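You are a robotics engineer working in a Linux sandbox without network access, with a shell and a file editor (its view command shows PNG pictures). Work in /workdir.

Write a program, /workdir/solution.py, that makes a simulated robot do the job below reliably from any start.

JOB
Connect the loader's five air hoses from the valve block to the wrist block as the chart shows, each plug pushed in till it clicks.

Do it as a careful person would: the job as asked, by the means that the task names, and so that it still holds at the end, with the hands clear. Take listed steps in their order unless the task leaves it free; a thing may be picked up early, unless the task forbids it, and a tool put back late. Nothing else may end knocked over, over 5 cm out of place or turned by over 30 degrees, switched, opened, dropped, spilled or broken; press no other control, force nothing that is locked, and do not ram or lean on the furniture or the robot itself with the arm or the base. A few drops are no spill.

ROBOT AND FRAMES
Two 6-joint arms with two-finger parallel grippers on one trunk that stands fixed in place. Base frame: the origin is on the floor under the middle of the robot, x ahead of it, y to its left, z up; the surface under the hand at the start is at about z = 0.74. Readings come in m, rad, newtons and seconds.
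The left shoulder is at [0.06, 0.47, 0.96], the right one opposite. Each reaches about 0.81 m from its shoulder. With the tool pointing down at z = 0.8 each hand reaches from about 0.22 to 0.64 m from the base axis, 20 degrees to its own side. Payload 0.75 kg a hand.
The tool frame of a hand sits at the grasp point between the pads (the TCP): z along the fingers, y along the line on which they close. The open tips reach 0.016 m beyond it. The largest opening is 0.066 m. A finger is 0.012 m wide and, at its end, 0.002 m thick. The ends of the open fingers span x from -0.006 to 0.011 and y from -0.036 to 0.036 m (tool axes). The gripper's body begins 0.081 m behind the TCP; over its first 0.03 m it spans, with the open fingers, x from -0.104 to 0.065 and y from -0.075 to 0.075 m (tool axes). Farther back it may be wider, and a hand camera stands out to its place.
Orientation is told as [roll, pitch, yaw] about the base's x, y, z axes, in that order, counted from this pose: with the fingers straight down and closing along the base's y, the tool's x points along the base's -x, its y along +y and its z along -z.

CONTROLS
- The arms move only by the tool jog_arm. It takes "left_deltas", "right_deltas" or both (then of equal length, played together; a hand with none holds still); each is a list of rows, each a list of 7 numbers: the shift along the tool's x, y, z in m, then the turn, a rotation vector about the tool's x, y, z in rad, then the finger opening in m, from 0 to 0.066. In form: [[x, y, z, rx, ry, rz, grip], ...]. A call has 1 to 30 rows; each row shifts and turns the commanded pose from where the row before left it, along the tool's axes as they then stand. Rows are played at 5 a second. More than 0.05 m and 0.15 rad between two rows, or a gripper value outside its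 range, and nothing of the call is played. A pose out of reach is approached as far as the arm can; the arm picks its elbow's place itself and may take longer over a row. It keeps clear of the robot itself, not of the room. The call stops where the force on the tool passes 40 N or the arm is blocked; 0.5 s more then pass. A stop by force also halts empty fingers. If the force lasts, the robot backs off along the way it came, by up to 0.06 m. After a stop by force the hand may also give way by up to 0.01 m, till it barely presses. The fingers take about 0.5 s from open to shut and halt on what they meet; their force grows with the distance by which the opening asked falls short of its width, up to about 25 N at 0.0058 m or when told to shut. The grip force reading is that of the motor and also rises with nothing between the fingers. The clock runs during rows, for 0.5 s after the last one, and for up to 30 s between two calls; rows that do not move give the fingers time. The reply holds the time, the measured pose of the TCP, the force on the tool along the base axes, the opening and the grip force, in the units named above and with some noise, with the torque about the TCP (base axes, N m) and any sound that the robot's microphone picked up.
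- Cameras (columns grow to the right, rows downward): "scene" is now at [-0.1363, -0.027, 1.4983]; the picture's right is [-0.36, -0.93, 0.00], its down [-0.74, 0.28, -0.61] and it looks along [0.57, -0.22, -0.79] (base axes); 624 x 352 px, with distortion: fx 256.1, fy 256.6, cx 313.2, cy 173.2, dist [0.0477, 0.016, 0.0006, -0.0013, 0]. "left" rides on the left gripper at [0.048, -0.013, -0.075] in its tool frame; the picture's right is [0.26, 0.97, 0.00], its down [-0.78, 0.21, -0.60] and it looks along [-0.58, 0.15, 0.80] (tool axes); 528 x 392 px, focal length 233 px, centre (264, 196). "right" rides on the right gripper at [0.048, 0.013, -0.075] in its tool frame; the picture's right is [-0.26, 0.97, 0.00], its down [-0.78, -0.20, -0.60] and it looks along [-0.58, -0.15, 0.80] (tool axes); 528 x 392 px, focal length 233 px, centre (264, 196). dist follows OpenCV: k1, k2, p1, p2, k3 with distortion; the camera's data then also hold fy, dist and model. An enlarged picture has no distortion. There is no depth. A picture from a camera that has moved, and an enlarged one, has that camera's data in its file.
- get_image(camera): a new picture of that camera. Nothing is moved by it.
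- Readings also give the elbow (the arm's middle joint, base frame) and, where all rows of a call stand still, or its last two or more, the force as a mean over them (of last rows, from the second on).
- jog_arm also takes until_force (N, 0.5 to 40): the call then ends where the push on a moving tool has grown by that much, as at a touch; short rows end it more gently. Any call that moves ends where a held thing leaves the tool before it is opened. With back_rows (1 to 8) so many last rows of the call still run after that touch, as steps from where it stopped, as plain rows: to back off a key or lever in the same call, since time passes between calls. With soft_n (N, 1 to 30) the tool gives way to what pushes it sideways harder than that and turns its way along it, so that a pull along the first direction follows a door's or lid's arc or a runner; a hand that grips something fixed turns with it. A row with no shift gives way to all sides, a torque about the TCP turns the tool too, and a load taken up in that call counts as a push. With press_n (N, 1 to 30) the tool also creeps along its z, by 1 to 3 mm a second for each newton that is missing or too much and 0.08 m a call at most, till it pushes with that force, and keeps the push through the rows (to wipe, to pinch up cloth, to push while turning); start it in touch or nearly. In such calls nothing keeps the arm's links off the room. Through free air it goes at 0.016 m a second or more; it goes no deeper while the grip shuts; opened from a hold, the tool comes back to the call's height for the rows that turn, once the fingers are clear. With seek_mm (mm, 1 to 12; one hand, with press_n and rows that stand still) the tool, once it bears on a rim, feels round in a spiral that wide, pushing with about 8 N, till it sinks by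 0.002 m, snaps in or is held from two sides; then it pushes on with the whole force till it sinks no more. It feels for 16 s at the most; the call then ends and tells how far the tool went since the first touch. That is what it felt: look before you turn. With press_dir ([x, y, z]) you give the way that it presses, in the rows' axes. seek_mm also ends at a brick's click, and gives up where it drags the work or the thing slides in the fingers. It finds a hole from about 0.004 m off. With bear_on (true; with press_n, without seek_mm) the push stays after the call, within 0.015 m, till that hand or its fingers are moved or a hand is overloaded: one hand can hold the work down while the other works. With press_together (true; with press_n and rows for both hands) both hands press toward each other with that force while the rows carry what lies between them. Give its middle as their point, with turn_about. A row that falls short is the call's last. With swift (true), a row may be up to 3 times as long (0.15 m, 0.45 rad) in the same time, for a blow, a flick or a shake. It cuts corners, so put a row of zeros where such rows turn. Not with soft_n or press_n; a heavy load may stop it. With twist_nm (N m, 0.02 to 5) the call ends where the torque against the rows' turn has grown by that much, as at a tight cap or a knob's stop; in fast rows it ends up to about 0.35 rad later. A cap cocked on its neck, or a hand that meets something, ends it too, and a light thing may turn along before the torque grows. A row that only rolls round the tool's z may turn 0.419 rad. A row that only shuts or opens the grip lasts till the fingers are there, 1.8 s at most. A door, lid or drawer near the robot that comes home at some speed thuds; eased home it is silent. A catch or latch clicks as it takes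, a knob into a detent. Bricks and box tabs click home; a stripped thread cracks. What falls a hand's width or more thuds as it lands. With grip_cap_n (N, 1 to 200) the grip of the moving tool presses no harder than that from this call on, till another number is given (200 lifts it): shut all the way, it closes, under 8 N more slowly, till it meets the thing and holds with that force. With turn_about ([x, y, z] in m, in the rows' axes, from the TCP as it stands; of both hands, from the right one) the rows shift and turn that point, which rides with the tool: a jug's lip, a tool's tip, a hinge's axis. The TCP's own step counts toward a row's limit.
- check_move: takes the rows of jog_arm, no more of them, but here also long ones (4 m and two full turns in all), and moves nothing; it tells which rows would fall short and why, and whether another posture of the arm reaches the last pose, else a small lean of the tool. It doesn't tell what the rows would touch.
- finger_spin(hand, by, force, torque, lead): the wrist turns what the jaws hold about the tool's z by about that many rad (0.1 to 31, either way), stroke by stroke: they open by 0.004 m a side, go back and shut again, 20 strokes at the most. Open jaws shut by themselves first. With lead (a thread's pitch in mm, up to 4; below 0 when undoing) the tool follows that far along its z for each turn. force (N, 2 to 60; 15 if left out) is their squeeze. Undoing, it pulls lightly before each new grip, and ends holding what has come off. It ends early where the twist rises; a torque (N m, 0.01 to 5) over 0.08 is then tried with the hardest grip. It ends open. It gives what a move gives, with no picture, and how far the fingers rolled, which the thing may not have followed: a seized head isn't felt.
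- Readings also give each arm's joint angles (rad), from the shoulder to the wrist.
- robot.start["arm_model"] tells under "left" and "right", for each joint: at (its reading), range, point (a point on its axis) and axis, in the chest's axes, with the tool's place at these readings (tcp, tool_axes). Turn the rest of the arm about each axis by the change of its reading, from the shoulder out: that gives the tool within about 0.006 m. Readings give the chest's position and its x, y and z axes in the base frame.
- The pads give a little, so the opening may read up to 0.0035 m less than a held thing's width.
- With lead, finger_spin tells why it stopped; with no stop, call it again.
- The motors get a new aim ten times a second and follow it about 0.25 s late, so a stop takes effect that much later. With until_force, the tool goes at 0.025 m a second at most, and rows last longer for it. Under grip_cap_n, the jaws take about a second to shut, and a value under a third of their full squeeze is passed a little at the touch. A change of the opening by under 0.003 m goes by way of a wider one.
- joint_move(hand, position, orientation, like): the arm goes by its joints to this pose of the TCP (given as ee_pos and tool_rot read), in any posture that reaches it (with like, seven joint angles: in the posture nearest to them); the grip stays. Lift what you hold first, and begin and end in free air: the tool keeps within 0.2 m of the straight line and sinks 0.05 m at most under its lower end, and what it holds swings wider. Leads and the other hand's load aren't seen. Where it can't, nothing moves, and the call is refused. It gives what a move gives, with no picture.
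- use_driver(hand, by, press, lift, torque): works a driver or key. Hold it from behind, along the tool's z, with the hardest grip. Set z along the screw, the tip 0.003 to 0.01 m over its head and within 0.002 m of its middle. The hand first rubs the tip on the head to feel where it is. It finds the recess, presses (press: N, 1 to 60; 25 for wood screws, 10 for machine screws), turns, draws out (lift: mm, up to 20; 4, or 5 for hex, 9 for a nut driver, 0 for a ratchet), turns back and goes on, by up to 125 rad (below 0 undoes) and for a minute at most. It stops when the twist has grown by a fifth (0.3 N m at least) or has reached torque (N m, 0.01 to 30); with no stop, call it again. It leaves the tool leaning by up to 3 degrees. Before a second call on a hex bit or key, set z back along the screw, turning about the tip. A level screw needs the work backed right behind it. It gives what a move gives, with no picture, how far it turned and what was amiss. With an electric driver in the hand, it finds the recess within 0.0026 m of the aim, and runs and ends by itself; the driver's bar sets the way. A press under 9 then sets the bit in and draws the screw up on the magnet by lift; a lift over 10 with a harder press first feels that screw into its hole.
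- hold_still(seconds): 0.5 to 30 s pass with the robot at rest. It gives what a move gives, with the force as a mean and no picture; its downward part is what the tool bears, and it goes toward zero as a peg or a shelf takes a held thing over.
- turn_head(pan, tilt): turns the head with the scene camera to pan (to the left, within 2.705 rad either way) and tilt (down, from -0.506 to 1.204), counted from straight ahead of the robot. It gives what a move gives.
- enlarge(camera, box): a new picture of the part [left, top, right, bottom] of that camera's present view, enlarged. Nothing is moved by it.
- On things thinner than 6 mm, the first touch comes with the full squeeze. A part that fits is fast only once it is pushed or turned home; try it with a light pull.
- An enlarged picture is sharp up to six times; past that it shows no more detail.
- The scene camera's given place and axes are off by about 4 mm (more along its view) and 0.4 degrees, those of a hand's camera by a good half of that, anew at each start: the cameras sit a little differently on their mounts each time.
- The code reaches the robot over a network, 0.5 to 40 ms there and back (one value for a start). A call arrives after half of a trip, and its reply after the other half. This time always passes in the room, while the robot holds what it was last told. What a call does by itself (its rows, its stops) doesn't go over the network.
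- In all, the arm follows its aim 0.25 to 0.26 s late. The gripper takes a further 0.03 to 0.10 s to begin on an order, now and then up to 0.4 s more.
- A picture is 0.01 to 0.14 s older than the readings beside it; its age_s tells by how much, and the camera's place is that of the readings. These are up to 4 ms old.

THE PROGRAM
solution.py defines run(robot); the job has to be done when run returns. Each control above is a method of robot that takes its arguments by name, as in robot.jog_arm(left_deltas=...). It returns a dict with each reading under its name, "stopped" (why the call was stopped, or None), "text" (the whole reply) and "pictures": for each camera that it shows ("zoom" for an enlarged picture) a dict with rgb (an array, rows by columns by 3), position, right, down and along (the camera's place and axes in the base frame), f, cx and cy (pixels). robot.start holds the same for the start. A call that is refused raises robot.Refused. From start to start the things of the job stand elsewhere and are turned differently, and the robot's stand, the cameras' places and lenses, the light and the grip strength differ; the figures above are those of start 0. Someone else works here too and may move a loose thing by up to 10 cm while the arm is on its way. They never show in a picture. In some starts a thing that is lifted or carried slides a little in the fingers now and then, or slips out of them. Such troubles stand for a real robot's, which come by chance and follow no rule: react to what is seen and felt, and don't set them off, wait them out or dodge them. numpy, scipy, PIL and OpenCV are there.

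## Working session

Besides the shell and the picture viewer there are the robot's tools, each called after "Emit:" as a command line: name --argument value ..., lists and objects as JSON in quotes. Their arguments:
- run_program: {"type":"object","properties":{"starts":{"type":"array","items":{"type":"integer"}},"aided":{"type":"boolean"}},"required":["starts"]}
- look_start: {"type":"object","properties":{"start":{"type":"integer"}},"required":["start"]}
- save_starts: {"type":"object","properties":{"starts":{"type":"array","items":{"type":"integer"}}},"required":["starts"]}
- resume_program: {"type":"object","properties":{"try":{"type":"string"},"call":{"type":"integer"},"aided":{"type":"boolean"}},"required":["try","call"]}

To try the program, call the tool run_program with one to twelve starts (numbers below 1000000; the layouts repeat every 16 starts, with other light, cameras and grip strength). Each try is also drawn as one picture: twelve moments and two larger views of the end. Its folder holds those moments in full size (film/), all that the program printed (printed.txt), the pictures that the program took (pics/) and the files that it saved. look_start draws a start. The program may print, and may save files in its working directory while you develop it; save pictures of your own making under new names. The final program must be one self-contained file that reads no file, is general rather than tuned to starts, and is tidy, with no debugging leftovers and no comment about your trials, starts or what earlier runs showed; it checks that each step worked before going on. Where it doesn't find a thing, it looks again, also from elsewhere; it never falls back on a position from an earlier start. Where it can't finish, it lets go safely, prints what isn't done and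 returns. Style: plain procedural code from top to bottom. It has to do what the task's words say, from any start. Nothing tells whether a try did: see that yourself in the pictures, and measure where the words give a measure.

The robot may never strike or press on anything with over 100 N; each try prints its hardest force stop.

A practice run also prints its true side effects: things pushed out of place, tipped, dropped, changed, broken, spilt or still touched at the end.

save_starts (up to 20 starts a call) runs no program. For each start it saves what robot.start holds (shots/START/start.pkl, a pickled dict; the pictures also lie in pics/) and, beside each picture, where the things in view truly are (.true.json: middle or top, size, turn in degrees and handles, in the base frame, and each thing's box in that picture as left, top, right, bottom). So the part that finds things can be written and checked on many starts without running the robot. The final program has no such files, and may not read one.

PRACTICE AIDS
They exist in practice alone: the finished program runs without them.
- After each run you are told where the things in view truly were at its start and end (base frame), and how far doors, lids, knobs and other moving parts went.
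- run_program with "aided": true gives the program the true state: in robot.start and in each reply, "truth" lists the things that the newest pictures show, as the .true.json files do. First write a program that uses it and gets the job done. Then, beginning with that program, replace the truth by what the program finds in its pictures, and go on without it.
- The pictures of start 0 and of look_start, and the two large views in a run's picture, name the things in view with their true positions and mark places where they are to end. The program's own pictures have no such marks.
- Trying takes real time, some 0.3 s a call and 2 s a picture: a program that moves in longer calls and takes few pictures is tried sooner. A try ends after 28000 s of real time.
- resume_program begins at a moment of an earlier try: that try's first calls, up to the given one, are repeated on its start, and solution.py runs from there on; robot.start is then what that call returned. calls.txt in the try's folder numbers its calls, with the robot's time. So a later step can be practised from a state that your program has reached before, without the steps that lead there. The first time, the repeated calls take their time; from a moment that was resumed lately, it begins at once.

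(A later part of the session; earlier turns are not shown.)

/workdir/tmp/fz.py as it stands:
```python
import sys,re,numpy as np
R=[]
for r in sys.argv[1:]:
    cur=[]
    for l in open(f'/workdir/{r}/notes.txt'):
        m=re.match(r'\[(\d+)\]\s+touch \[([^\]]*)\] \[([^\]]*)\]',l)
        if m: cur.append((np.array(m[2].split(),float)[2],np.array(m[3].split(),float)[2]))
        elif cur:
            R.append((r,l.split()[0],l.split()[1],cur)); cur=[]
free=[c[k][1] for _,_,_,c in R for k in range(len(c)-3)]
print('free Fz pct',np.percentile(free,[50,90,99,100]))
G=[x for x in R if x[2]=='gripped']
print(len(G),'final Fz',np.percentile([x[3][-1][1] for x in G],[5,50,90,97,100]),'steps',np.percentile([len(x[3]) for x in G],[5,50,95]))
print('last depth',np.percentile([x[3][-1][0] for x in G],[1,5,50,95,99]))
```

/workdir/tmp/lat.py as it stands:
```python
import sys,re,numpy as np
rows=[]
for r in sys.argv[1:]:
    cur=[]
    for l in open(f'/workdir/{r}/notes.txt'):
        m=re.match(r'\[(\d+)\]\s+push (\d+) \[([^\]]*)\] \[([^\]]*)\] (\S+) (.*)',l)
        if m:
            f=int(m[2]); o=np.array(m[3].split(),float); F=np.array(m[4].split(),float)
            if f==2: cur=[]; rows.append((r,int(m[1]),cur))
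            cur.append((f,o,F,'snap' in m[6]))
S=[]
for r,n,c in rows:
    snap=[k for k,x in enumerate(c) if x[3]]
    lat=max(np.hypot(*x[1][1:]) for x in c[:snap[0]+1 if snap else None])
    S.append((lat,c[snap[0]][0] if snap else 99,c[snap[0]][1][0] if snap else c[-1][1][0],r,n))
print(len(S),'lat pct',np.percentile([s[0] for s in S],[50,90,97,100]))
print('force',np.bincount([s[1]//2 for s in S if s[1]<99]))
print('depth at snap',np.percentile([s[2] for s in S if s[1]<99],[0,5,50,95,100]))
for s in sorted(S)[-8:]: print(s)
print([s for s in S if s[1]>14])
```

Emit:
run_program --starts '[46,29,31,34,37,40,28,26]' --aided true

```text
start 46: the program ran to its end; ended at 539 s after 522 calls; force stops 0; side effects: none; picture: runs/031_start46/film.png
truly, at the start (base frame, m): green air hose middle [0.244, -0.059, 0.744]; green hose plug middle [0.252, 0.172, 0.748], turned 67.0 degrees; green hose plug middle [0.237, -0.29, 0.748], turned 104.0 degrees; blue air hose middle [0.286, -0.084, 0.744]; blue hose plug middle [0.288, 0.147, 0.748], turned 92.0 degrees; blue hose plug middle [0.285, -0.315, 0.748], turned 94.0 degrees; white air hose middle [0.33, -0.06, 0.744]; white hose plug middle [0.33, 0.171, 0.748], turned 62.0 degrees; white hose plug middle [0.33, -0.291, 0.748], turned 110.0 degrees; red air hose middle [0.445, -0.16, 0.743]; red hose plug middle [0.458, 0.071, 0.748], turned 39.0 degrees; red hose plug middle [0.437, -0.391, 0.748], turned 94.0 degrees; yellow air hose middle [0.471, -0.057, 0.744]; yellow hose plug middle [0.469, 0.174, 0.748], turned 99.0 degrees; yellow hose plug middle [0.467, -0.288, 0.748], turned 100.0 degrees
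truly, at the end (base frame, m): green air hose middle [0.414, -0.123, 0.772]; green hose plug middle [0.504, 0.035, 0.785], turned -87.0 degrees; green hose plug middle [0.504, -0.288, 0.785], turned -92.0 degrees; blue air hose middle [0.419, 0.007, 0.773]; blue hose plug middle [0.504, 0.168, 0.785], turned -84.0 degrees; blue hose plug middle [0.504, -0.156, 0.785], turned 83.0 degrees; white air hose middle [0.391, -0.104, 0.76]; white hose plug middle [0.504, -0.007, 0.785], turned -92.0 degrees; white hose plug middle [0.504, -0.2, 0.784], turned 103.0 degrees; red air hose middle [0.416, -0.014, 0.77]; red hose plug middle [0.504, 0.124, 0.785], turned -92.0 degrees; red hose plug middle [0.504, -0.112, 0.785], turned 91.0 degrees; yellow air hose middle [0.425, -0.071, 0.765]; yellow hose plug middle [0.503, 0.079, 0.785], turned 90.0 degrees; yellow hose plug middle [0.504, -0.244, 0.785], turned 92.0 degrees; clamp nut middle [0.415, -0.64, 0.87], turned -90.0 degrees
calls 522 real 809 seated 10 failed 1 stops 1

start 29: the program ran to its end; ended at 685 s after 696 calls; force stops 0; side effects: none; picture: runs/031_start29/film.png
truly, at the start (base frame, m): green hose plug middle [0.208, -0.261, 0.748], turned 108.0 degrees; blue air hose middle [0.261, -0.047, 0.744]; blue hose plug middle [0.252, 0.184, 0.748], turned 94.0 degrees; blue hose plug middle [0.269, -0.278, 0.748], turned 97.0 degrees; white air hose middle [0.317, -0.103, 0.744]; white hose plug middle [0.305, 0.128, 0.748], turned 72.0 degrees; white hose plug middle [0.329, -0.334, 0.748], turned 109.0 degrees; red air hose middle [0.436, -0.156, 0.743]; red hose plug middle [0.451, 0.075, 0.748], turned 30.0 degrees; red hose plug middle [0.42, -0.386, 0.748],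 turned 123.0 degrees; yellow air hose middle [0.349, -0.036, 0.743]; yellow hose plug middle [0.309, 0.192, 0.748], turned 65.0 degrees; yellow hose plug middle [0.389, -0.263, 0.748], turned 150.0 degrees
truly, at the end (base frame, m): green air hose middle [0.416, -0.123, 0.776]; green hose plug middle [0.504, 0.036, 0.785], turned -90.0 degrees; green hose plug middle [0.504, -0.288, 0.785], turned -90.0 degrees; blue air hose middle [0.416, 0.006, 0.772]; blue hose plug middle [0.504, 0.168, 0.785], turned -72.0 degrees; blue hose plug middle [0.504, -0.156, 0.785], turned 97.0 degrees; white air hose middle [0.391, -0.109, 0.762]; white hose plug middle [0.504, -0.008, 0.785], turned -88.0 degrees; white hose plug middle [0.504, -0.2, 0.784], turned 105.0 degrees; red air hose middle [0.397, 0.006, 0.76]; red hose plug middle [0.504, 0.124, 0.785], turned 86.0 degrees; red hose plug middle [0.504, -0.112, 0.784], turned 167.0 degrees; yellow air hose middle [0.417, -0.083, 0.767]; yellow hose plug middle [0.504, 0.08, 0.785], turned -74.0 degrees; yellow hose plug middle [0.504, -0.244, 0.785], turned 97.0 degrees; clamp nut middle [0.415, -0.64, 0.87], turned -90.0 degrees
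calls 696 real 950 seated 10 failed 1 stops 3

start 31: the program ran to its end; ended at 613 s after 614 calls; force stops 0; side effects: none; picture: runs/031_start31/film.png
truly, at the start (base frame, m): green air hose middle [0.223, -0.065, 0.744]; green hose plug middle [0.231, 0.166, 0.748], turned 67.0 degrees; blue air hose middle [0.275, -0.092, 0.744]; blue hose plug middle [0.275, 0.139, 0.748], turned 92.0 degrees; blue hose plug middle [0.274, -0.323, 0.748], turned 95.0 degrees; white air hose middle [0.323, -0.048, 0.744]; white hose plug middle [0.313, 0.182, 0.748], turned 71.0 degrees; white hose plug middle [0.333, -0.279, 0.748], turned 109.0 degrees; red air hose middle [0.462, -0.121, 0.743]; red hose plug middle [0.469, 0.11, 0.748], turned 33.0 degrees; red hose plug middle [0.455, -0.351, 0.748], turned 125.0 degrees; yellow air hose middle [0.415, -0.097, 0.743]; yellow hose plug middle [0.411, 0.134, 0.748], turned 56.0 degrees; yellow hose plug middle [0.419, -0.328, 0.748], turned 141.0 degrees; new cartridge middle [0.385, -0.5, 0.77], turned 90.0 degrees; hose chart middle [0.74, -0.064, 0.873], turned -86.0 degrees
truly, at the end (base frame, m): green air hose middle [0.416, -0.127, 0.776]; green hose plug middle [0.504, 0.036, 0.785], turned -91.0 degrees; green hose plug middle [0.504, -0.288, 0.785], turned 95.0 degrees; blue air hose middle [0.416, 0.006, 0.773]; blue hose plug middle [0.504, 0.168, 0.785], turned -88.0 degrees; blue hose plug middle [0.504, -0.156, 0.785], turned 91.0 degrees; white air hose middle [0.391, -0.107, 0.763]; white hose plug middle [0.504, -0.008, 0.785], turned -92.0 degrees; white hose plug middle [0.504, -0.2, 0.785], turned 90.0 degrees; red air hose middle [0.397, 0.005, 0.761];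 red hose plug middle [0.504, 0.124, 0.785], turned 89.0 degrees; red hose plug middle [0.504, -0.112, 0.785], turned 91.0 degrees; yellow air hose middle [0.417, -0.082, 0.769]; yellow hose plug middle [0.504, 0.08, 0.785], turned -48.0 degrees; yellow hose plug middle [0.504, -0.244, 0.785], turned 91.0 degrees; clamp nut middle [0.415, -0.64, 0.87], turned -90.0 degrees
calls 614 real 901 seated 10 failed 3 stops 1

start 34: the program ran to its end; ended at 646 s after 660 calls; force stops 0; side effects: none; picture: runs/031_start34/film.png
truly, at the start (base frame, m): green air hose middle [0.225, -0.178, 0.744]; green hose plug middle [0.241, 0.052, 0.748], turned 65.0 degrees; green hose plug middle [0.209, -0.409, 0.748], turned 102.0 degrees; blue air hose middle [0.285, -0.165, 0.744]; blue hose plug middle [0.284, 0.066, 0.748], turned 93.0 degrees; blue hose plug middle [0.286, -0.396, 0.748], turned 95.0 degrees; white air hose middle [0.33, -0.16, 0.744]; white hose plug middle [0.33, 0.071, 0.748], turned 62.0 degrees; white hose plug middle [0.33, -0.391, 0.748], turned 110.0 degrees; red air hose middle [0.368, -0.181, 0.743]; red hose plug middle [0.363, 0.05, 0.748], turned 35.0 degrees; red hose plug middle [0.372, -0.412, 0.748], turned 128.0 degrees; yellow air hose middle [0.454, -0.246, 0.743]; yellow hose plug middle [0.448, -0.015, 0.748], turned 56.0 degrees; yellow hose plug middle [0.459, -0.477, 0.748], turned 141.0 degrees; new cartridge middle [0.385, -0.6, 0.77], turned 90.0 degrees
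truly, at the end (base frame, m): green air hose middle [0.415, -0.225, 0.774]; green hose plug middle [0.504, -0.064, 0.785], turned -89.0 degrees; green hose plug middle [0.504, -0.388, 0.785], turned -97.0 degrees; blue air hose middle [0.416, -0.094, 0.772]; blue hose plug middle [0.504, 0.068, 0.785], turned -82.0 degrees; blue hose plug middle [0.504, -0.256, 0.785], turned 95.0 degrees; white air hose middle [0.391, -0.204, 0.762]; white hose plug middle [0.504, -0.108, 0.785], turned -84.0 degrees; white hose plug middle [0.504, -0.3, 0.785], turned 93.0 degrees; red air hose middle [0.397, -0.094, 0.761]; red hose plug middle [0.504, 0.024, 0.785], turned 89.0 degrees; red hose plug middle [0.504, -0.212, 0.785], turned 96.0 degrees; yellow air hose middle [0.419, -0.183, 0.766]; yellow hose plug middle [0.504, -0.02, 0.785], turned 85.0 degrees; yellow hose plug middle [0.504, -0.344, 0.785], turned 90.0 degrees; new cartridge middle [0.385, -0.6, 0.77], turned 90.0 degrees
calls 660 real 906 seated 10 failed 4 stops 0

start 37: the program ran to its end; ended at 750 s after 719 calls; force stops 0; side effects: none; picture: runs/031_start37/film.png
truly, at the start (base frame, m): green air hose middle [0.263, -0.087, 0.744]; green hose plug middle [0.226, 0.141, 0.748], turned 96.0 degrees; green hose plug middle [0.301, -0.315, 0.748], turned 98.0 degrees; blue air hose middle [0.278, 0.031, 0.744]; blue hose plug middle [0.282, 0.262, 0.748], turned 73.0 degrees; blue hose plug middle [0.27, -0.2, 0.748], turned -94.0 degrees; white air hose middle [0.394, -0.088, 0.746]; white hose plug middle [0.333, 0.135, 0.748], turned 15.0 degrees; white hose plug middle [0.431, -0.315, 0.748], turned -175.0 degrees; red air hose middle [0.367, -0.086, 0.743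]; red hose plug middle [0.39, 0.143, 0.748], turned 28.0 degrees; red hose plug middle [0.369, -0.314, 0.748], turned -178.0 degrees; yellow air hose middle [0.451, 0.034, 0.743]; yellow hose plug middle [0.453, 0.265, 0.748], turned 51.0 degrees; yellow hose plug middle [0.448, -0.197, 0.748], turned 141.0 degrees
truly, at the end (base frame, m): green air hose middle [0.414, -0.071, 0.771]; green hose plug middle [0.504, 0.085, 0.785], turned -87.0 degrees; green hose plug middle [0.504, -0.237, 0.785], turned 88.0 degrees; blue air hose middle [0.416, 0.055, 0.776]; blue hose plug middle [0.504, 0.218, 0.785], turned 87.0 degrees; blue hose plug middle [0.504, -0.106, 0.785], turned 87.0 degrees; white air hose middle [0.392, -0.061, 0.762]; white hose plug middle [0.504, 0.042, 0.785], turned -90.0 degrees; white hose plug middle [0.504, -0.15, 0.785], turned -90.0 degrees; red air hose middle [0.412, 0.024, 0.772]; red hose plug middle [0.504, 0.174, 0.785], turned -88.0 degrees; red hose plug middle [0.504, -0.062, 0.785], turned 92.0 degrees; yellow air hose middle [0.419, -0.032, 0.765]; yellow hose plug middle [0.504, 0.13, 0.785], turned 90.0 degrees; yellow hose plug middle [0.504, -0.194, 0.785], turned 90.0 degrees; clamp nut middle [0.415, -0.59, 0.87], turned -90.0 degrees
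calls 719 real 1123 seated 10 failed 5 stops 1

start 40: the program ran to its end; ended at 576 s after 587 calls; force stops 0; side effects: none; picture: runs/031_start40/film.png
truly, at the start (base frame, m): green air hose middle [0.217, -0.212, 0.744]; green hose plug middle [0.22, 0.016, 0.748], turned 1.0 degrees; green hose plug middle [0.228, -0.44, 0.748], turned -11.0 degrees; blue air hose middle [0.24, -0.126, 0.745]; blue hose plug middle [0.283, 0.101, 0.748], turned 33.0 degrees; white air hose middle [0.325, -0.188, 0.744]; white hose plug middle [0.322, 0.043, 0.748], turned 69.0 degrees; white hose plug middle [0.328, -0.419, 0.748], turned 107.0 degrees; red air hose middle [0.375, -0.162, 0.743]; red hose plug middle [0.374, 0.069, 0.748], turned 34.0 degrees; red hose plug middle [0.375, -0.393, 0.748], turned 127.0 degrees; yellow air hose middle [0.457, -0.116, 0.743]; yellow hose plug middle [0.478, 0.114, 0.748], turned 50.0 degrees; yellow hose plug middle [0.436, -0.346, 0.748], turned 135.0 degrees; new cartridge middle [0.385, -0.6, 0.77], turned 90.0 degrees; clamp nut middle [0.415, -0.74, 0.87], turned -90.0 degrees
truly, at the end (base frame, m): green air hose middle [0.415, -0.227, 0.775]; green hose plug middle [0.504, -0.064, 0.785], turned -89.0 degrees; green hose plug middle [0.504, -0.388, 0.785], turned -91.0 degrees; blue air hose middle [0.416, -0.095, 0.773]; blue hose plug middle [0.504, 0.068, 0.785], turned -102.0 degrees; blue hose plug middle [0.504, -0.256, 0.785], turned 89.0 degrees; white air hose middle [0.391, -0.206, 0.762]; white hose plug middle [0.504, -0.108, 0.785], turned -89.0 degrees; white hose plug middle [0.504, -0.3, 0.785], turned 91.0 degrees; red air hose middle [0.397, -0.094, 0.761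]; red hose plug middle [0.504, 0.024, 0.785], turned 89.0 degrees; red hose plug middle [0.504, -0.212, 0.785], turned 91.0 degrees; yellow air hose middle [0.419, -0.182, 0.766]; yellow hose plug middle [0.504, -0.02, 0.785], turned 89.0 degrees; yellow hose plug middle [0.504, -0.344, 0.785], turned 90.0 degrees; new cartridge middle [0.385, -0.6, 0.77], turned 90.0 degrees
calls 587 real 846 seated 10 failed 1 stops 0

start 28: the program ran to its end; ended at 598 s after 573 calls; force stops 0; side effects: none; picture: runs/031_start28/film.png
truly, at the start (base frame, m): green air hose middle [0.387, -0.136, 0.746]; green hose plug middle [0.459, 0.082, 0.748], turned -114.0 degrees; green hose plug middle [0.333, -0.36, 0.748], turned 151.0 degrees; blue air hose middle [0.244, -0.013, 0.744]; blue hose plug middle [0.221, 0.217, 0.748], turned 98.0 degrees; blue hose plug middle [0.266, -0.243, 0.748], turned 100.0 degrees; white air hose middle [0.321, -0.01, 0.744]; white hose plug middle [0.318, 0.221, 0.748], turned 88.0 degrees; white hose plug middle [0.323, -0.241, 0.748], turned 99.0 degrees; red air hose middle [0.352, 0.052, 0.744]; red hose plug middle [0.36, 0.283, 0.748], turned 63.0 degrees; red hose plug middle [0.309, -0.173, 0.748], turned -106.0 degrees; yellow air hose middle [0.423, -0.055, 0.744]; yellow hose plug middle [0.448, 0.173, 0.748], turned 167.0 degrees; yellow hose plug middle [0.396, -0.283, 0.748], turned 147.0 degrees; new cartridge middle [0.385, -0.45, 0.77], turned 90.0 degrees
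truly, at the end (base frame, m): green air hose middle [0.421, -0.082, 0.766]; green hose plug middle [0.504, 0.086, 0.785], turned 78.0 degrees; green hose plug middle [0.504, -0.238, 0.784], turned 92.0 degrees; blue air hose middle [0.416, 0.055, 0.773]; blue hose plug middle [0.504, 0.218, 0.785], turned -87.0 degrees; blue hose plug middle [0.504, -0.106, 0.785], turned 89.0 degrees; white air hose middle [0.39, -0.056, 0.763]; white hose plug middle [0.504, 0.042, 0.785], turned -90.0 degrees; white hose plug middle [0.504, -0.15, 0.785], turned -97.0 degrees; red air hose middle [0.397, 0.056, 0.761]; red hose plug middle [0.504, 0.174, 0.785], turned 88.0 degrees; red hose plug middle [0.504, -0.062, 0.785], turned -138.0 degrees; yellow air hose middle [0.428, -0.031, 0.766]; yellow hose plug middle [0.504, 0.13, 0.785], turned 90.0 degrees; yellow hose plug middle [0.504, -0.194, 0.785], turned 90.0 degrees; clamp nut middle [0.415, -0.59, 0.87], turned -90.0 degrees
calls 573 real 879 seated 10 failed 1 stops 0

start 26: the program ran to its end; ended at 588 s after 582 calls; force stops 0; side effects: none; picture: runs/031_start26/film.png
truly, at the start (base frame, m): green air hose middle [0.297, -0.149, 0.743]; green hose plug middle [0.23, 0.072, 0.748], turned 57.0 degrees; green hose plug middle [0.356, -0.371, 0.748], turned 43.0 degrees; blue air hose middle [0.255, -0.079, 0.745]; blue hose plug middle [0.275, 0.151, 0.748], turned 6.0 degrees; blue hose plug middle [0.242, -0.309, 0.748], turned 171.0 degrees; white air hose middle [0.316, -0.078, 0.745]; white hose plug middle [0.325, 0.153, 0.748], turned 35.0 degrees; white hose plug middle [0.291, -0.307, 0.748], turned -124.0 degrees; red air hose middle [0.448, -0.168, 0.743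]; red hose plug middle [0.478, 0.061, 0.748], turned 27.0 degrees; red hose plug middle [0.418, -0.397, 0.748], turned 119.0 degrees; yellow air hose middle [0.412, -0.077, 0.743]; yellow hose plug middle [0.461, 0.149, 0.748], turned 39.0 degrees; yellow hose plug middle [0.362, -0.302, 0.748], turned 129.0 degrees; new cartridge middle [0.385, -0.5, 0.77], turned 90.0 degrees
truly, at the end (base frame, m): green air hose middle [0.417, -0.121, 0.775]; green hose plug middle [0.504, 0.036, 0.785], turned -89.0 degrees; green hose plug middle [0.504, -0.288, 0.785], turned 93.0 degrees; blue air hose middle [0.415, 0.007, 0.774]; blue hose plug middle [0.504, 0.168, 0.785], turned -90.0 degrees; blue hose plug middle [0.504, -0.156, 0.785], turned -92.0 degrees; white air hose middle [0.391, -0.094, 0.763]; white hose plug middle [0.504, -0.008, 0.785], turned -89.0 degrees; white hose plug middle [0.504, -0.2, 0.785], turned -90.0 degrees; red air hose middle [0.396, 0.006, 0.767]; red hose plug middle [0.504, 0.124, 0.785], turned 92.0 degrees; red hose plug middle [0.504, -0.112, 0.785], turned 173.0 degrees; yellow air hose middle [0.42, -0.09, 0.766]; yellow hose plug middle [0.504, 0.08, 0.785], turned 90.0 degrees; yellow hose plug middle [0.504, -0.244, 0.785], turned 90.0 degrees; clamp nut middle [0.415, -0.64, 0.87], turned -90.0 degrees
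calls 582 real 894 seated 10 failed 4 stops 0
```

```bash
cd /workdir; cp -r src tmp/src_bak5; cat > tmp/f.py <<'E'
import sys,re
for r in sys.argv[1:]:
    L=open(f'/workdir/{r}/notes.txt').read().split('\n'); cur=[]; out=[]
    for l in L:
        if '] ports' in l: cur=[]
        cur.append(l)
        if 'STOP' in l: out.append('  '+re.sub(r'; the commanded.*|approached as far as the arm can','',l)[:100])
        if ' again ' in l or '] pull (' in l: out.append('  '+l[:34])
        if 'FAILED' in l:
            g=lambda p:[x for x in cur if p in x]
            plan=g('] plan ')[-1].split(') ')[1].replace('.0','').split(' cost')[0].replace('pitch ','p').replace('roll ','r')
            holds=[(float(x.split()[2]),round(float(x.split('[')[2].split(']')[0].split()[2]))) for x in g('] hold ')]
            well=g('] well ')
            out.append(f"  {l.split()[0]} {l.split('after ')[1].split(' FAI')[0]} {plan} close {[x.split()[2][:4] for x in g('] close ')]} part {[x.split()[2] for x in g('] part ')]} grip {[x.split()[2] for x in g('] gripped')]} z {[h[1] for h in holds]} sc {min([h[0] for h in holds],default=0):.2f} base {round(min(map(float,well[-1].split('[')[2].split(']')[0].split()))) if well else ''} room {well[-1].split()[2][:4] if well else ''} push {len(g(' push '))} {'thud' if g('thud') else ''} {'lay' if g('] lay') else ''}".replace("'",""))
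    print(r.split('/')[-1]); print('\n'.join(out))
E
python3 tmp/f.py runs/031_*; python3 tmp/fz.py runs/031_*; python3 tmp/lat.py runs/031_* | head -3; grep -h straighten runs/031_*/notes.txt | wc -l
```

```text
031_start26
  [72] (yellow, 0) left p20 r-24 close [0.51] part [] grip [] z [] sc 0.00 base  room  push 0  
  [132] (yellow, 0) left p20 r-24 close [0.54] part [] grip [] z [] sc 0.00 base  room  push 0  
  [189] (yellow, 0) left p20 r-24 close [0.51] part [] grip [] z [] sc 0.00 base  room  push 0  
  [257] (yellow, 0) left p20 r-24 close [0.52] part [] grip [] z [] sc 0.00 base  room  push 0  
031_start28
  [39] (yellow, 0) left p20 r-8 close [0.56, 0.56] part [] grip [0.016] z [14] sc 0.60 base 14 room 8.29 push 0  
  [249] again ('yellow', 0) 0.5532 [
031_start29
  [500] (green, 1) right p20 r-16 close [0.49] part [] grip [] z [] sc 0.00 base  room  push 0  
  [528] pull ('green', 1) right (arr
  [555] again ('green', 0) 0.5316 [0
  [572] STOP left stopped in row 4 (left hand): the arm was blocked
  [583] again ('green', 0) 0.5485 [ 
  [600] STOP left stopped in row 4 (left hand): the arm was blocked
  [671] again ('green', 0) 0.543 [ 2
  [688] STOP left stopped in row 4 (left hand): the arm was blocked
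031_start31
  [366] (blue, 1) right p26 r0 close [0.58, 0.56] part [] grip [0.0163] z [16] sc 0.65 base 15 room 9.83 push 0  
  [472] (green, 1) right p20 r-24 close [0.50, 0.55] part [] grip [0.0142] z [22] sc 0.55 base 15 room 12.9 push 0  lay
  [508] STOP left stopped in row 4 (left hand): the held thing left the tool
  [510] (green, 0) left p26 r16 close [0.50, 0.62] part [] grip [0.0141] z [14] sc 0.55 base 11 room 8.74 push 0 thud 
031_start34
  [452] (green, 1) right p14 r-32 close [0.50, 0.50] part [] grip [0.014] z [24] sc 0.52 base 16 room 12.4 push 0  lay
  [481] (green, 0) right p26 r8 close [0.54] part [] grip [] z [] sc 0.00 base  room  push 0  
  [505] (green, 1) right p26 r0 close [0.58, 0.57] part [] grip [0.016] z [17] sc 0.54 base 16 room 7.91 push 0  
  [560] (green, 0) right p26 r16 close [0.55, 0.60] part [] grip [0.0143] z [21, 22] sc 0.60 base 16 room 10.8 push 0  lay
031_start37
  [36] STOP left stopped in row 9 (left hand): the held thing left the tool
  [38] (yellow, 0) left p20 r-8 close [0.54, 0.57] part [] grip [0.0163] z [16] sc 0.59 base 16 room 10.4 push 0  
  [107] (white, 1) right p26 r0 close [0.58, 0.60] part [] grip [0.0159] z [12, 11, 10, 8] sc 0.56 base 12 room -4.4 push 11  lay
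  [569] (blue, 1) right p26 r0 close [] part [] grip [] z [] sc 0.00 base  room  push 0  
  [579] (blue, 1) right p26 r0 close [] part [] grip [] z [] sc 0.00 base  room  push 0  
  [589] (blue, 1) right p26 r0 close [] part [] grip [] z [] sc 0.00 base  room  push 0  
  [597] pull ('blue', 1) right (arra
031_start40
  [342] (blue, 1) right p26 r-24 close [0.47] part [] grip [] z [] sc 0.00 base  room  push 0  
031_start46
  [75] STOP right stopped in row 3 (right hand): the held thing left the tool
  [77] (yellow, 1) right p26 r8 close [0.56, 0.60] part [] grip [0.0] z [] sc 0.00 base  room  push 0  
free Fz pct [2.2 2.9 3.6 3.9]
89 final Fz [ 6.4    9.7   13.2   15.752 21.4  ] steps [3. 6. 8.]
last depth [-8.00212 -6.2006  -0.848    3.5662   4.01596]
89 lat pct [1.21353451 2.34977214 3.23292068 4.15791113]
force [ 0  0  0  1 26 38 10  3  1  1]
depth at snap [ 9.093   10.3822  12.752   14.69775 18.658  ]
11
```

```bash
cd /workdir; ls; wc -l src/*.py; cat build.py; cat src/devhead.py
```

```text
build.py
dev
pics
runs
shots
solution.py
src
start0
tmp
   39 src/devhead.py
  343 src/p1_vision.py
  217 src/p2_plugs.py
  241 src/p3_motion.py
  652 src/p4_job.py
 1492 total
import sys,re
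src=''.join(open(f'/workdir/src/{p}.py').read() for p in ('p1_vision','p2_plugs','p3_motion','p4_job'))
if len(sys.argv)>1 and sys.argv[1]=='final':
    src=''.join(l for l in src.splitlines(True) if not re.match(r'\s*note(_\w+)?\(',l))
else:
    src+=open('/workdir/src/devhead.py').read()+f"RESUME = {repr('/workdir/runs/'+sys.argv[1]) if len(sys.argv)>1 else None}\n"
compile(src,'solution.py','exec'); open('/workdir/solution.py','w').write(src)


# ---- dev only
import pickle as _pickle, time as _time, traceback as _tb
np.set_printoptions(precision=3, suppress=True, linewidth=200)
_LOG = []; _STATES = []; _NPIC = [0]
def note(*a):
    with open('notes.txt', 'a') as f:
        print(f'[{len(_LOG)}]', *[round(float(x), 4) if isinstance(x, (float, np.floating)) else x for x in a], file=f)
def note_stop(hand):
    if hand['reply']['stopped'] or 'out of reach' in hand['reply']['text']: note('STOP', hand['name'], hand['reply']['stopped'], [l for l in hand['reply']['text'].split('\n') if 'reach' in l])
def note_state(hands, cell):
    _STATES.append(len(_LOG))
    _pickle.dump(([{k: v for k, v in h.items() if k != 'robot'} for h in hands], {k: v for k, v in cell.items() if k != 'table'}, None, hands[0]['robot'].start), open(f'state_{len(_LOG)}.pkl', 'wb'))
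class _Spy:
    def __init__(s, robot): s._r = robot; s.start = robot.start; s.Refused = robot.Refused
    def __getattr__(s, name):
        def call(**k):
            r = getattr(s._r, name)(**k)
            _LOG.append((name, k, {a: b for a, b in r.items() if a != 'pictures'}))
            if r.get('pictures'):
                v = list(r['pictures'].values())[0]; cv2.imwrite(f'v{len(_LOG):04d}.png', v['rgb'][..., ::-1]); _LOG[-1][2]['view'] = {a: b for a, b in v.items() if a != 'rgb'}
            if r.get('heard'): note('HEARD', r['heard'])
            return r
        return call
_run = run
def run(robot):
    t = _time.time(); spy = _Spy(robot)
    try:
        if RESUME:
            hands, cell, failures, spy.start = _pickle.load(open(RESUME, 'rb'))
            for h in hands: h['robot'] = spy; h['clicked'] = False
            cell.setdefault('home', dict.fromkeys(cell['seated']))
            connect_hoses(spy, hands, cell)
        else: _run(spy)
    except Exception: note(_tb.format_exc()); raise
    finally:
        _pickle.dump(_LOG, open('log.pkl', 'wb')); L = open('notes.txt').read()
        print('calls', len(_LOG), 'real', round(_time.time() - t), 'seated', L.count(' seated ') - L.count('] seated '), 'failed', L.count('FAILED'), 'stops', L.count('STOP'))
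```

```bash
cd /workdir; cat src/p1_vision.py
```

```text
"""Connect the loader's five air hoses from the valve block to the wrist block as the chart shows.

A plug's frame has x along its nose and its origin in the middle of its hexagon. A block's frame has x into its
ports and its origin at the mouth of the middle port. Lengths are in m, angles in rad, forces in N.
"""
from collections import Counter
from itertools import combinations

import cv2
import numpy as np
from scipy.optimize import least_squares, linear_sum_assignment
from scipy.spatial.transform import Rotation

UP = np.array([0.0, 0.0, 1.0])
TOOL_DOWN = np.diag([-1.0, 1.0, -1.0])
HANDS = ('left', 'right')
BLOCK_NAMES = ('valve', 'wrist')
COLOURS = ('blue', 'red', 'yellow', 'green', 'white')
ENDS = {(colour, side) for colour in COLOURS for side in (0, 1)}

TABLE_Z = 0.74
NEAR_EDGE = 0.23
PORT_Z = 0.785
PORT_PITCH = 0.044
BLOCK_TOP = 0.0355
RING_RADIUS = 0.00896
FACE_RES = 0.0005

HEX_RADIUS = 0.00852
HEX_HALF = 0.0133
NOSE_RADIUS = 0.00335
NOSE_TIP = 0.0259
FERRULE_RADII = (0.0053, 0.00435)
FERRULE_END = -0.0206
HOME_DEPTH = NOSE_TIP - HEX_HALF
HOSE_RADIUS = 0.003
HOSE_LENGTH = 0.42
LYING_Z = TABLE_Z + 0.0076

JOINTS = [0, 1, 3, 4, 5, 6]
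JOINT_STIFFNESS = np.array([77.0, 240.0, 210.0, 46.0, 95.0, 30.0])
FULL_STRETCH = 0.59
WIDE_OPEN = 0.066
HALF_OPEN = 0.036
FINGER_TIP = 0.016
USUAL_HOLD = np.array([-0.003, 0, 0.015])
HOVER = 0.055
PITCHES = np.radians([26, 20, 14])
LANDINGS = {0: 0.02, 0.012: 0.021, -0.012: 0.021, 0.032: 0.011, -0.026: 0.014, 0.042: 0.011, -0.04: 0.012}
HARDEST_PUSH = 24
MOST_MISSES = 3
MOST_ROUNDS = 50
MOST_IDLE_ROUNDS = 5


# ---------------------------------------------------------------- geometry and pictures

def unit(vector):
    return np.asarray(vector, float) / np.linalg.norm(vector)


def rotation(vector):
    return cv2.Rodrigues(np.asarray(vector, float))[0]


def rotation_vector(matrix):
    skew = np.array([matrix[2, 1] - matrix[1, 2], matrix[0, 2] - matrix[2, 0], matrix[1, 0] - matrix[0, 1]]) / 2
    return skew if np.linalg.norm(skew) < 1e-3 and np.trace(matrix) > 0 else cv2.Rodrigues(matrix)[0].ravel()


def frame_along(axis, roll=0.0):
    """A frame with x along the axis and y level, then rolled about x."""
    side = unit(np.cross(UP, axis))
    return np.c_[unit(axis), side, np.cross(unit(axis), side)] @ rotation([roll, 0, 0])


def project(view, points):
    rays = np.asarray(points) - view['position']
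    depth = np.maximum(rays @ view['along'], 1e-3)
    return np.stack([view['f'] * (rays @ view['right']) / depth + view['cx'],
                     view['f'] * (rays @ view['down']) / depth + view['cy']], -1)


def corrected(view, error, pivot):
    """The view with its camera turned about the pivot by error[3:] and shifted by error[:3]."""
    turn = rotation(error[3:])
    axes = {name: turn @ view[name] for name in ('right', 'down', 'along')}
    return {**view, **axes, 'position': pivot + turn @ (view['position'] - pivot) + error[:3]}


def rectify(view, origin, across, down, width, height, res):
    """The picture on a plane: pixel (i, j) shows the point origin + res * (i * across + j * down)."""
    lens = np.array([[view['f'], 0, view['cx'] - 0.5], [0, view['f'], view['cy'] - 0.5], [0, 0, 1]])
    axes = np.array([view['right'], view['down'], view['along']])
    mapping = lens @ axes @ np.c_[across * res, down * res, origin - view['position']]
    return cv2.warpPerspective(view['rgb'].astype(np.float32), mapping, (width, height),
                               flags=cv2.INTER_LINEAR | cv2.WARP_INVERSE_MAP)


def sample(image, pixels):
    """Values at a grid of (column, row) places."""
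    return cv2.remap(image, pixels.astype(np.float32), None, cv2.INTER_LINEAR)


def blur(image, sigma):
    return cv2.GaussianBlur(image, (0, 0), sigma)


def ramp(value, zero, one):
    return np.clip((value - zero) / (one - zero), 0, 1)


def vertex(before, at, after):
    """Where the parabola through three neighbouring values has its top."""
    return np.clip(0.5 * (before - after) / np.minimum(before - 2 * at + after, -1e-9), -1, 1)


def peak(score):
    """Column, row and height of the highest point; the height is -1 where that lies on the border."""
    j, i = np.unravel_index(score.argmax(), score.shape)
    if 0 < i < score.shape[1] - 1 and 0 < j < score.shape[0] - 1:
        return i + vertex(*score[j, i - 1:i + 2]), j + vertex(*score[j - 1:j + 2, i]), float(score[j, i])
    return i, j, -1.0


def mat_colour(view):
    """Log colour of the green mat, which every other colour is judged against; None if too little of it shows."""
    logs = np.log(blur(view['rgb'].astype(np.float32), 1.5)[::3, ::3].reshape(-1, 3) + 4)
    tint = (logs[:, 0] + logs[:, 2]) / 2 - logs[:, 1]
    mat = logs[(tint > -0.42) & (tint < -0.09) & (logs[:, 1] > np.log(45)) & (np.abs(logs[:, 0] - logs[:, 2]) < 0.45)]
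    if len(mat) < 200:
        return None
    return (np.median(mat - mat[:, 1:2], 0) + np.median(mat[:, 1])).astype(np.float32)


def colour_maps(image, mat):
    """How far each pixel is of each hose colour, of brass and of the mat, from 0 to 1."""
    logs = np.log(image + 4) - mat
    red, blue = logs[..., 0] - logs[..., 1], logs[..., 2] - logs[..., 1]
    lit = ramp(logs.max(-1), -1.6, -1.2)
    warm = ramp(red, 0.08, 0.2) * ramp(red, 0.8, 0.6) * lit
    return {'blue': ramp(blue - red, 0.35, 0.75) * ramp(blue, 0.15, 0.4) * lit,
            'red': ramp(red, 0.6, 0.95) * lit,
            'yellow': warm * ramp(blue, -0.5, -0.85),
            'green': ramp(red, -0.17, -0.36) * ramp(blue, -0.08, -0.25) * lit,
            'white': ramp(red, 0.06, 0.15) * ramp(np.hypot(red - 0.21, blue - 0.08), 0.25, 0.15)
            * ramp(logs[..., 1], -0.55, -0.2),
            'brass': warm * ramp(blue, -0.05, -0.2) * ramp(blue, -1.0, -0.7),
            'mat': ramp(np.hypot(red, blue), 0.2, 0.12) * lit}


# ---------------------------------------------------------------- the blocks

def brassiness(image):
    image = image + 12
    return np.log(np.minimum(image[..., 0], 1.3 * image[..., 1]) / image[..., 2])


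def ring_score(image, res):
    """Correlation of a rectified face with a port's brass ring."""
    steps = np.arange(-int(0.015 / res), int(0.015 / res) + 1) * res
    radius = np.hypot(*np.meshgrid(steps, steps))
    inside = (radius > 0.005) & (radius < 0.0145)
    ring = np.exp(-0.5 * ((radius - RING_RADIUS) / 0.0013) ** 2)
    ring = unit((ring - ring[inside].mean()) * inside).astype(np.float32)
    disc = (inside / inside.sum()).astype(np.float32)
    brass = brassiness(image)
    spread = np.maximum(cv2.filter2D(brass * brass, -1, disc) - cv2.filter2D(brass, -1, disc) ** 2, 0)
    return cv2.filter2D(brass, -1, ring) / np.sqrt((spread + 0.03 ** 2) * inside.sum())


def find_port_rows(view, middle):
    """The two best rows of five rings around a point, from left to right, as (score, centre, yaw)."""
    res, found, rows = 0.001, [], []
    for yaw in np.radians(np.arange(-12, 12.1, 1.5)):
        ahead, left, _ = rotation(UP * yaw).T
        origin = np.r_[middle[:2], PORT_Z] + 0.2 * ahead + 0.5 * left
        rings = cv2.dilate(ring_score(rectify(view, origin, -left, -ahead, 1000, 400, res), res), np.ones((3, 3)))
        five = np.array([np.roll(rings, round(k * PORT_PITCH / res), 1) for k in range(-2, 3)])
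        score = (five.mean(0) + five.min(0)) / 2
        for _ in range(3):
            j, i = np.unravel_index(score.argmax(), score.shape)
            found.append((score[j, i], origin - res * (i * left + j * ahead), yaw))
            score[:, max(0, i - 200):i + 200] = -1
    for row in sorted(found, key=lambda row: -row[0]):
        if all(np.linalg.norm(row[1] - other[1]) > 0.2 for other in rows):
            rows.append(row)
    return sorted(rows[:2], key=lambda row: -row[1][1])


def block_faces(block):
    """The planes of the front and of the top, as rectify takes them."""
    ahead, left, _ = block['frame'].T
    corner = block['centre'] + 0.14 * left
    return [(corner + 0.06 * UP, -left, -UP, 560, 240, FACE_RES),
            (corner + 0.07 * ahead + BLOCK_TOP * UP, -left, -ahead, 560, 180, FACE_RES)]


def texture(image):
    grey = np.log(image[..., :2].mean(2) + 20)
    return blur(grey, 1.2) - blur(grey, 5)


def measure_block(view, centre, yaw):
    """A block's frame from its five rings, with patches of its lettering to know it by; None without the rings."""
    places = np.arange(2, -3, -1)
    for _ in range(3):
        left, rings, scores = rotation(UP * yaw)[:, 1], [], []
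        for place in places:
            origin = centre + left * (place * PORT_PITCH + 0.025) + UP * 0.025
            i, j, score = peak(ring_score(rectify(view, origin, -left, -UP, 101, 101, FACE_RES), FACE_RES)[34:67, 34:67])
            ray = origin - FACE_RES * ((i + 34) * left + (j + 34) * UP) - view['position']
            rings.append(view['position'] + ray * (PORT_Z - view['position'][2]) / ray[2])
            scores.append(score)
        centre, step = np.mean(rings, 0), places @ np.array(rings) / 10
        yaw = np.arctan2(-step[0], step[1])
        view = {**view, 'position': centre + (view['position'] - centre) * PORT_PITCH / np.linalg.norm(step)}
    note('block', centre, np.degrees(yaw), np.array(scores), np.linalg.norm(step))
    if min(scores) < 0.4 or abs(np.linalg.norm(step) - PORT_PITCH) > 0.0005:
        return None
    block = {'centre': centre, 'frame': rotation(UP * yaw), 'patches': []}
    columns = 280 - 88 * places
    front = ([(i, 120, 26, 26) for i in columns] + [(i + d, 76, 22, 18) for i in columns for d in (-14, 14)]
             + [(i, 170, 24, 16) for i in 280 + 36 * places])
    top = [(i + d, 112, 22, 22) for i in columns for d in (-14, 14)] + [(i, 66, 26, 18) for i in 280 + 40 * places]
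    pictures = [rectify(view, *face) for face in block_faces(block)]
    for picture, boxes in zip(pictures, (front, top)):
        fine = texture(picture)
        block['patches'].append([(i, j, fine[j - h:j + h + 1, i - w:i + w + 1].copy()) for i, j, w, h in boxes])
    block['labels'] = [lettering(pictures[1][86:136, i - 44:i + 45]) for i in columns]
    return block


def port_place(block, port):
    return block['centre'] + block['frame'][:, 1] * (2 - port) * PORT_PITCH


def other_end(end):
    return end[0], 1 - end[1]


def mouth_of(cell, end):
    """The mouth of the port that the chart gives for an end."""
    return port_place(cell['blocks'][end[1]], cell['chart'][end[0]][end[1]])


def match_patches(view, block, reach):
    """Pairs of a point on the block and the pixel where the view shows it."""
    pairs = []
    for face, patches in zip(block_faces(block), block['patches']):
        origin, across, down = face[:3]
        fine = np.pad(texture(rectify(view, *face)), reach)
        for i, j, patch in patches:
            h, w = patch.shape[0] // 2, patch.shape[1] // 2
            window = fine[j - h:j + h + 1 + 2 * reach, i - w:i + w + 1 + 2 * reach]
            di, dj, score = peak(cv2.matchTemplate(window, patch, cv2.TM_CCOEFF_NORMED))
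            if score > 0.6:
                point = origin + FACE_RES * (i * across + j * down)
                pairs.append((point, project(view, point + FACE_RES * ((di - reach) * across + (dj - reach) * down))))
    return pairs


def locate_hand(view, blocks, tcp):
    """The shift and turn that make a hand camera's view agree with the blocks; None if too little of them shows."""
    error = np.zeros(6)
    for reach in (40, 12, 5):
        pairs = [pair for block in blocks for pair in match_patches(corrected(view, error, tcp), block, reach)]
        if len(pairs) < 6:
            return None
        points, pixels = map(np.array, zip(*pairs))
        weights = np.linalg.norm(points - view['position'], axis=1)[:, None] / view['f'] / 0.0003

        def misfit(trial):
            misses = (project(corrected(view, trial, tcp), points) - pixels) * weights
            return np.r_[misses.ravel(), trial / np.repeat([0.01, 0.06], 3)]

        for scale in (10, 3, 1) if reach > 10 else (1,):
            error = least_squares(misfit, error, loss='cauchy', f_scale=scale, x_scale=np.repeat([0.001, 0.01], 3)).x
    agreeing = np.sum(np.hypot(*misfit(error)[:-6].reshape(-1, 2).T) < 3)
    note('locate', error[:3] * 1e3, np.degrees(error[3:]), agreeing)
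    return error if agreeing >= 9 else None


# ---------------------------------------------------------------- the chart

def lettering(image):
    """The shape of the word or digit in a picture, light or dark, as a unit vector."""
    grey = image.mean(2)
    ink = np.abs(grey - np.median(grey))
    _, parts, boxes, _ = cv2.connectedComponentsWithStats((ink > 0.45 * np.percentile(ink, 98)).astype(np.uint8))
    letters = [k for k, (_, top, _, height, _) in enumerate(boxes) if 0 < top < len(ink) - height and height > 10]
    if not letters:
        return np.zeros(48 * 20)
    i, j, w, h = cv2.boundingRect(np.isin(parts, letters).astype(np.uint8))
    shape = blur(cv2.resize(ink[j:j + h, i:i + w], (48, 20), interpolation=cv2.INTER_AREA), 1.0).ravel()
    return unit(shape - shape.mean())


def find_bars(image, mat):
    """Left and right end of the chart's bar of each colour but white, in pixels; None if one is missing."""
    maps, bars = colour_maps(image, mat), {}
    for colour in COLOURS[:4]:
        mask = cv2.morphologyEx((maps[colour] > 0.5).astype(np.uint8), cv2.MORPH_CLOSE, np.ones((1, 9)))
        outlines = [cv2.convexHull(outline) for outline in cv2.findContours(mask, cv2.RETR_EXTERNAL, 1)[0]]
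        for outline in sorted(outlines, key=cv2.contourArea, reverse=True):
            sides = sorted(cv2.minAreaRect(outline)[1])
            if sides[0] > 6 and 4 < sides[1] / sides[0] < 14 and cv2.contourArea(outline) > 0.8 * np.prod(sides):
                pixels = np.argwhere(cv2.fillConvexPoly(np.zeros_like(mask), outline, 1))[:, ::-1]
                middle = pixels.mean(0)
                along = np.linalg.eigh(np.cov(pixels.T))[1][:, 1]
                half = np.sqrt(3) * np.std(pixels @ along) * along * np.sign(along[0])
                bars[colour] = np.array([middle - half, middle + half])
                break
    return bars if len(bars) == 4 else None


def read_chart(view, mat, blocks, middle):
    """For each colour, its port on the valve block and on the wrist block; None if the chart can't be read."""
    left = blocks[0]['frame'][:, 1]
    image = rectify(view, middle + 0.3 * left + 0.2 * UP, -left, -UP, 800, 530, 0.00075)
    bars = find_bars(image, mat)
    if bars is None:
        return None
    order = sorted(bars, key=lambda colour: bars[colour][:, 1].mean())
    ends = np.concatenate([bars[colour] for colour in order])
    readings = []
    for white in range(5):
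        upright = np.array([(x, 75 + 50 * row) for row in range(5) if row != white for x in (100, 400)], float)
        mapping = cv2.findHomography(ends, upright)[0]
        if mapping is None or np.abs(cv2.perspectiveTransform(ends[None], mapping) - upright).max() > 5:
            continue
        sheet = cv2.warpPerspective(image, mapping, (560, 350))
        likeness, ports = 0, []
        for block, columns in zip(blocks, (slice(25, 92), slice(410, 555))):
            words = [lettering(sheet[50 + 50 * row:100 + 50 * row, columns]) for row in range(5)]
            match = np.array(words) @ np.array(block['labels']).T
            rows, chosen = linear_sum_assignment(-match)
            likeness += match[rows, chosen].mean() / 2
            ports.append(chosen.tolist())
            note('chart', white, match[rows, chosen], np.sort(match, 1)[:, -2])
        readings.append((likeness, dict(zip(order[:white] + ['white'] + order[white:], zip(*ports)))))
    likeness, chart = max(readings, key=lambda reading: reading[0], default=(0, None))
    return chart if likeness > 0.6 else None
```

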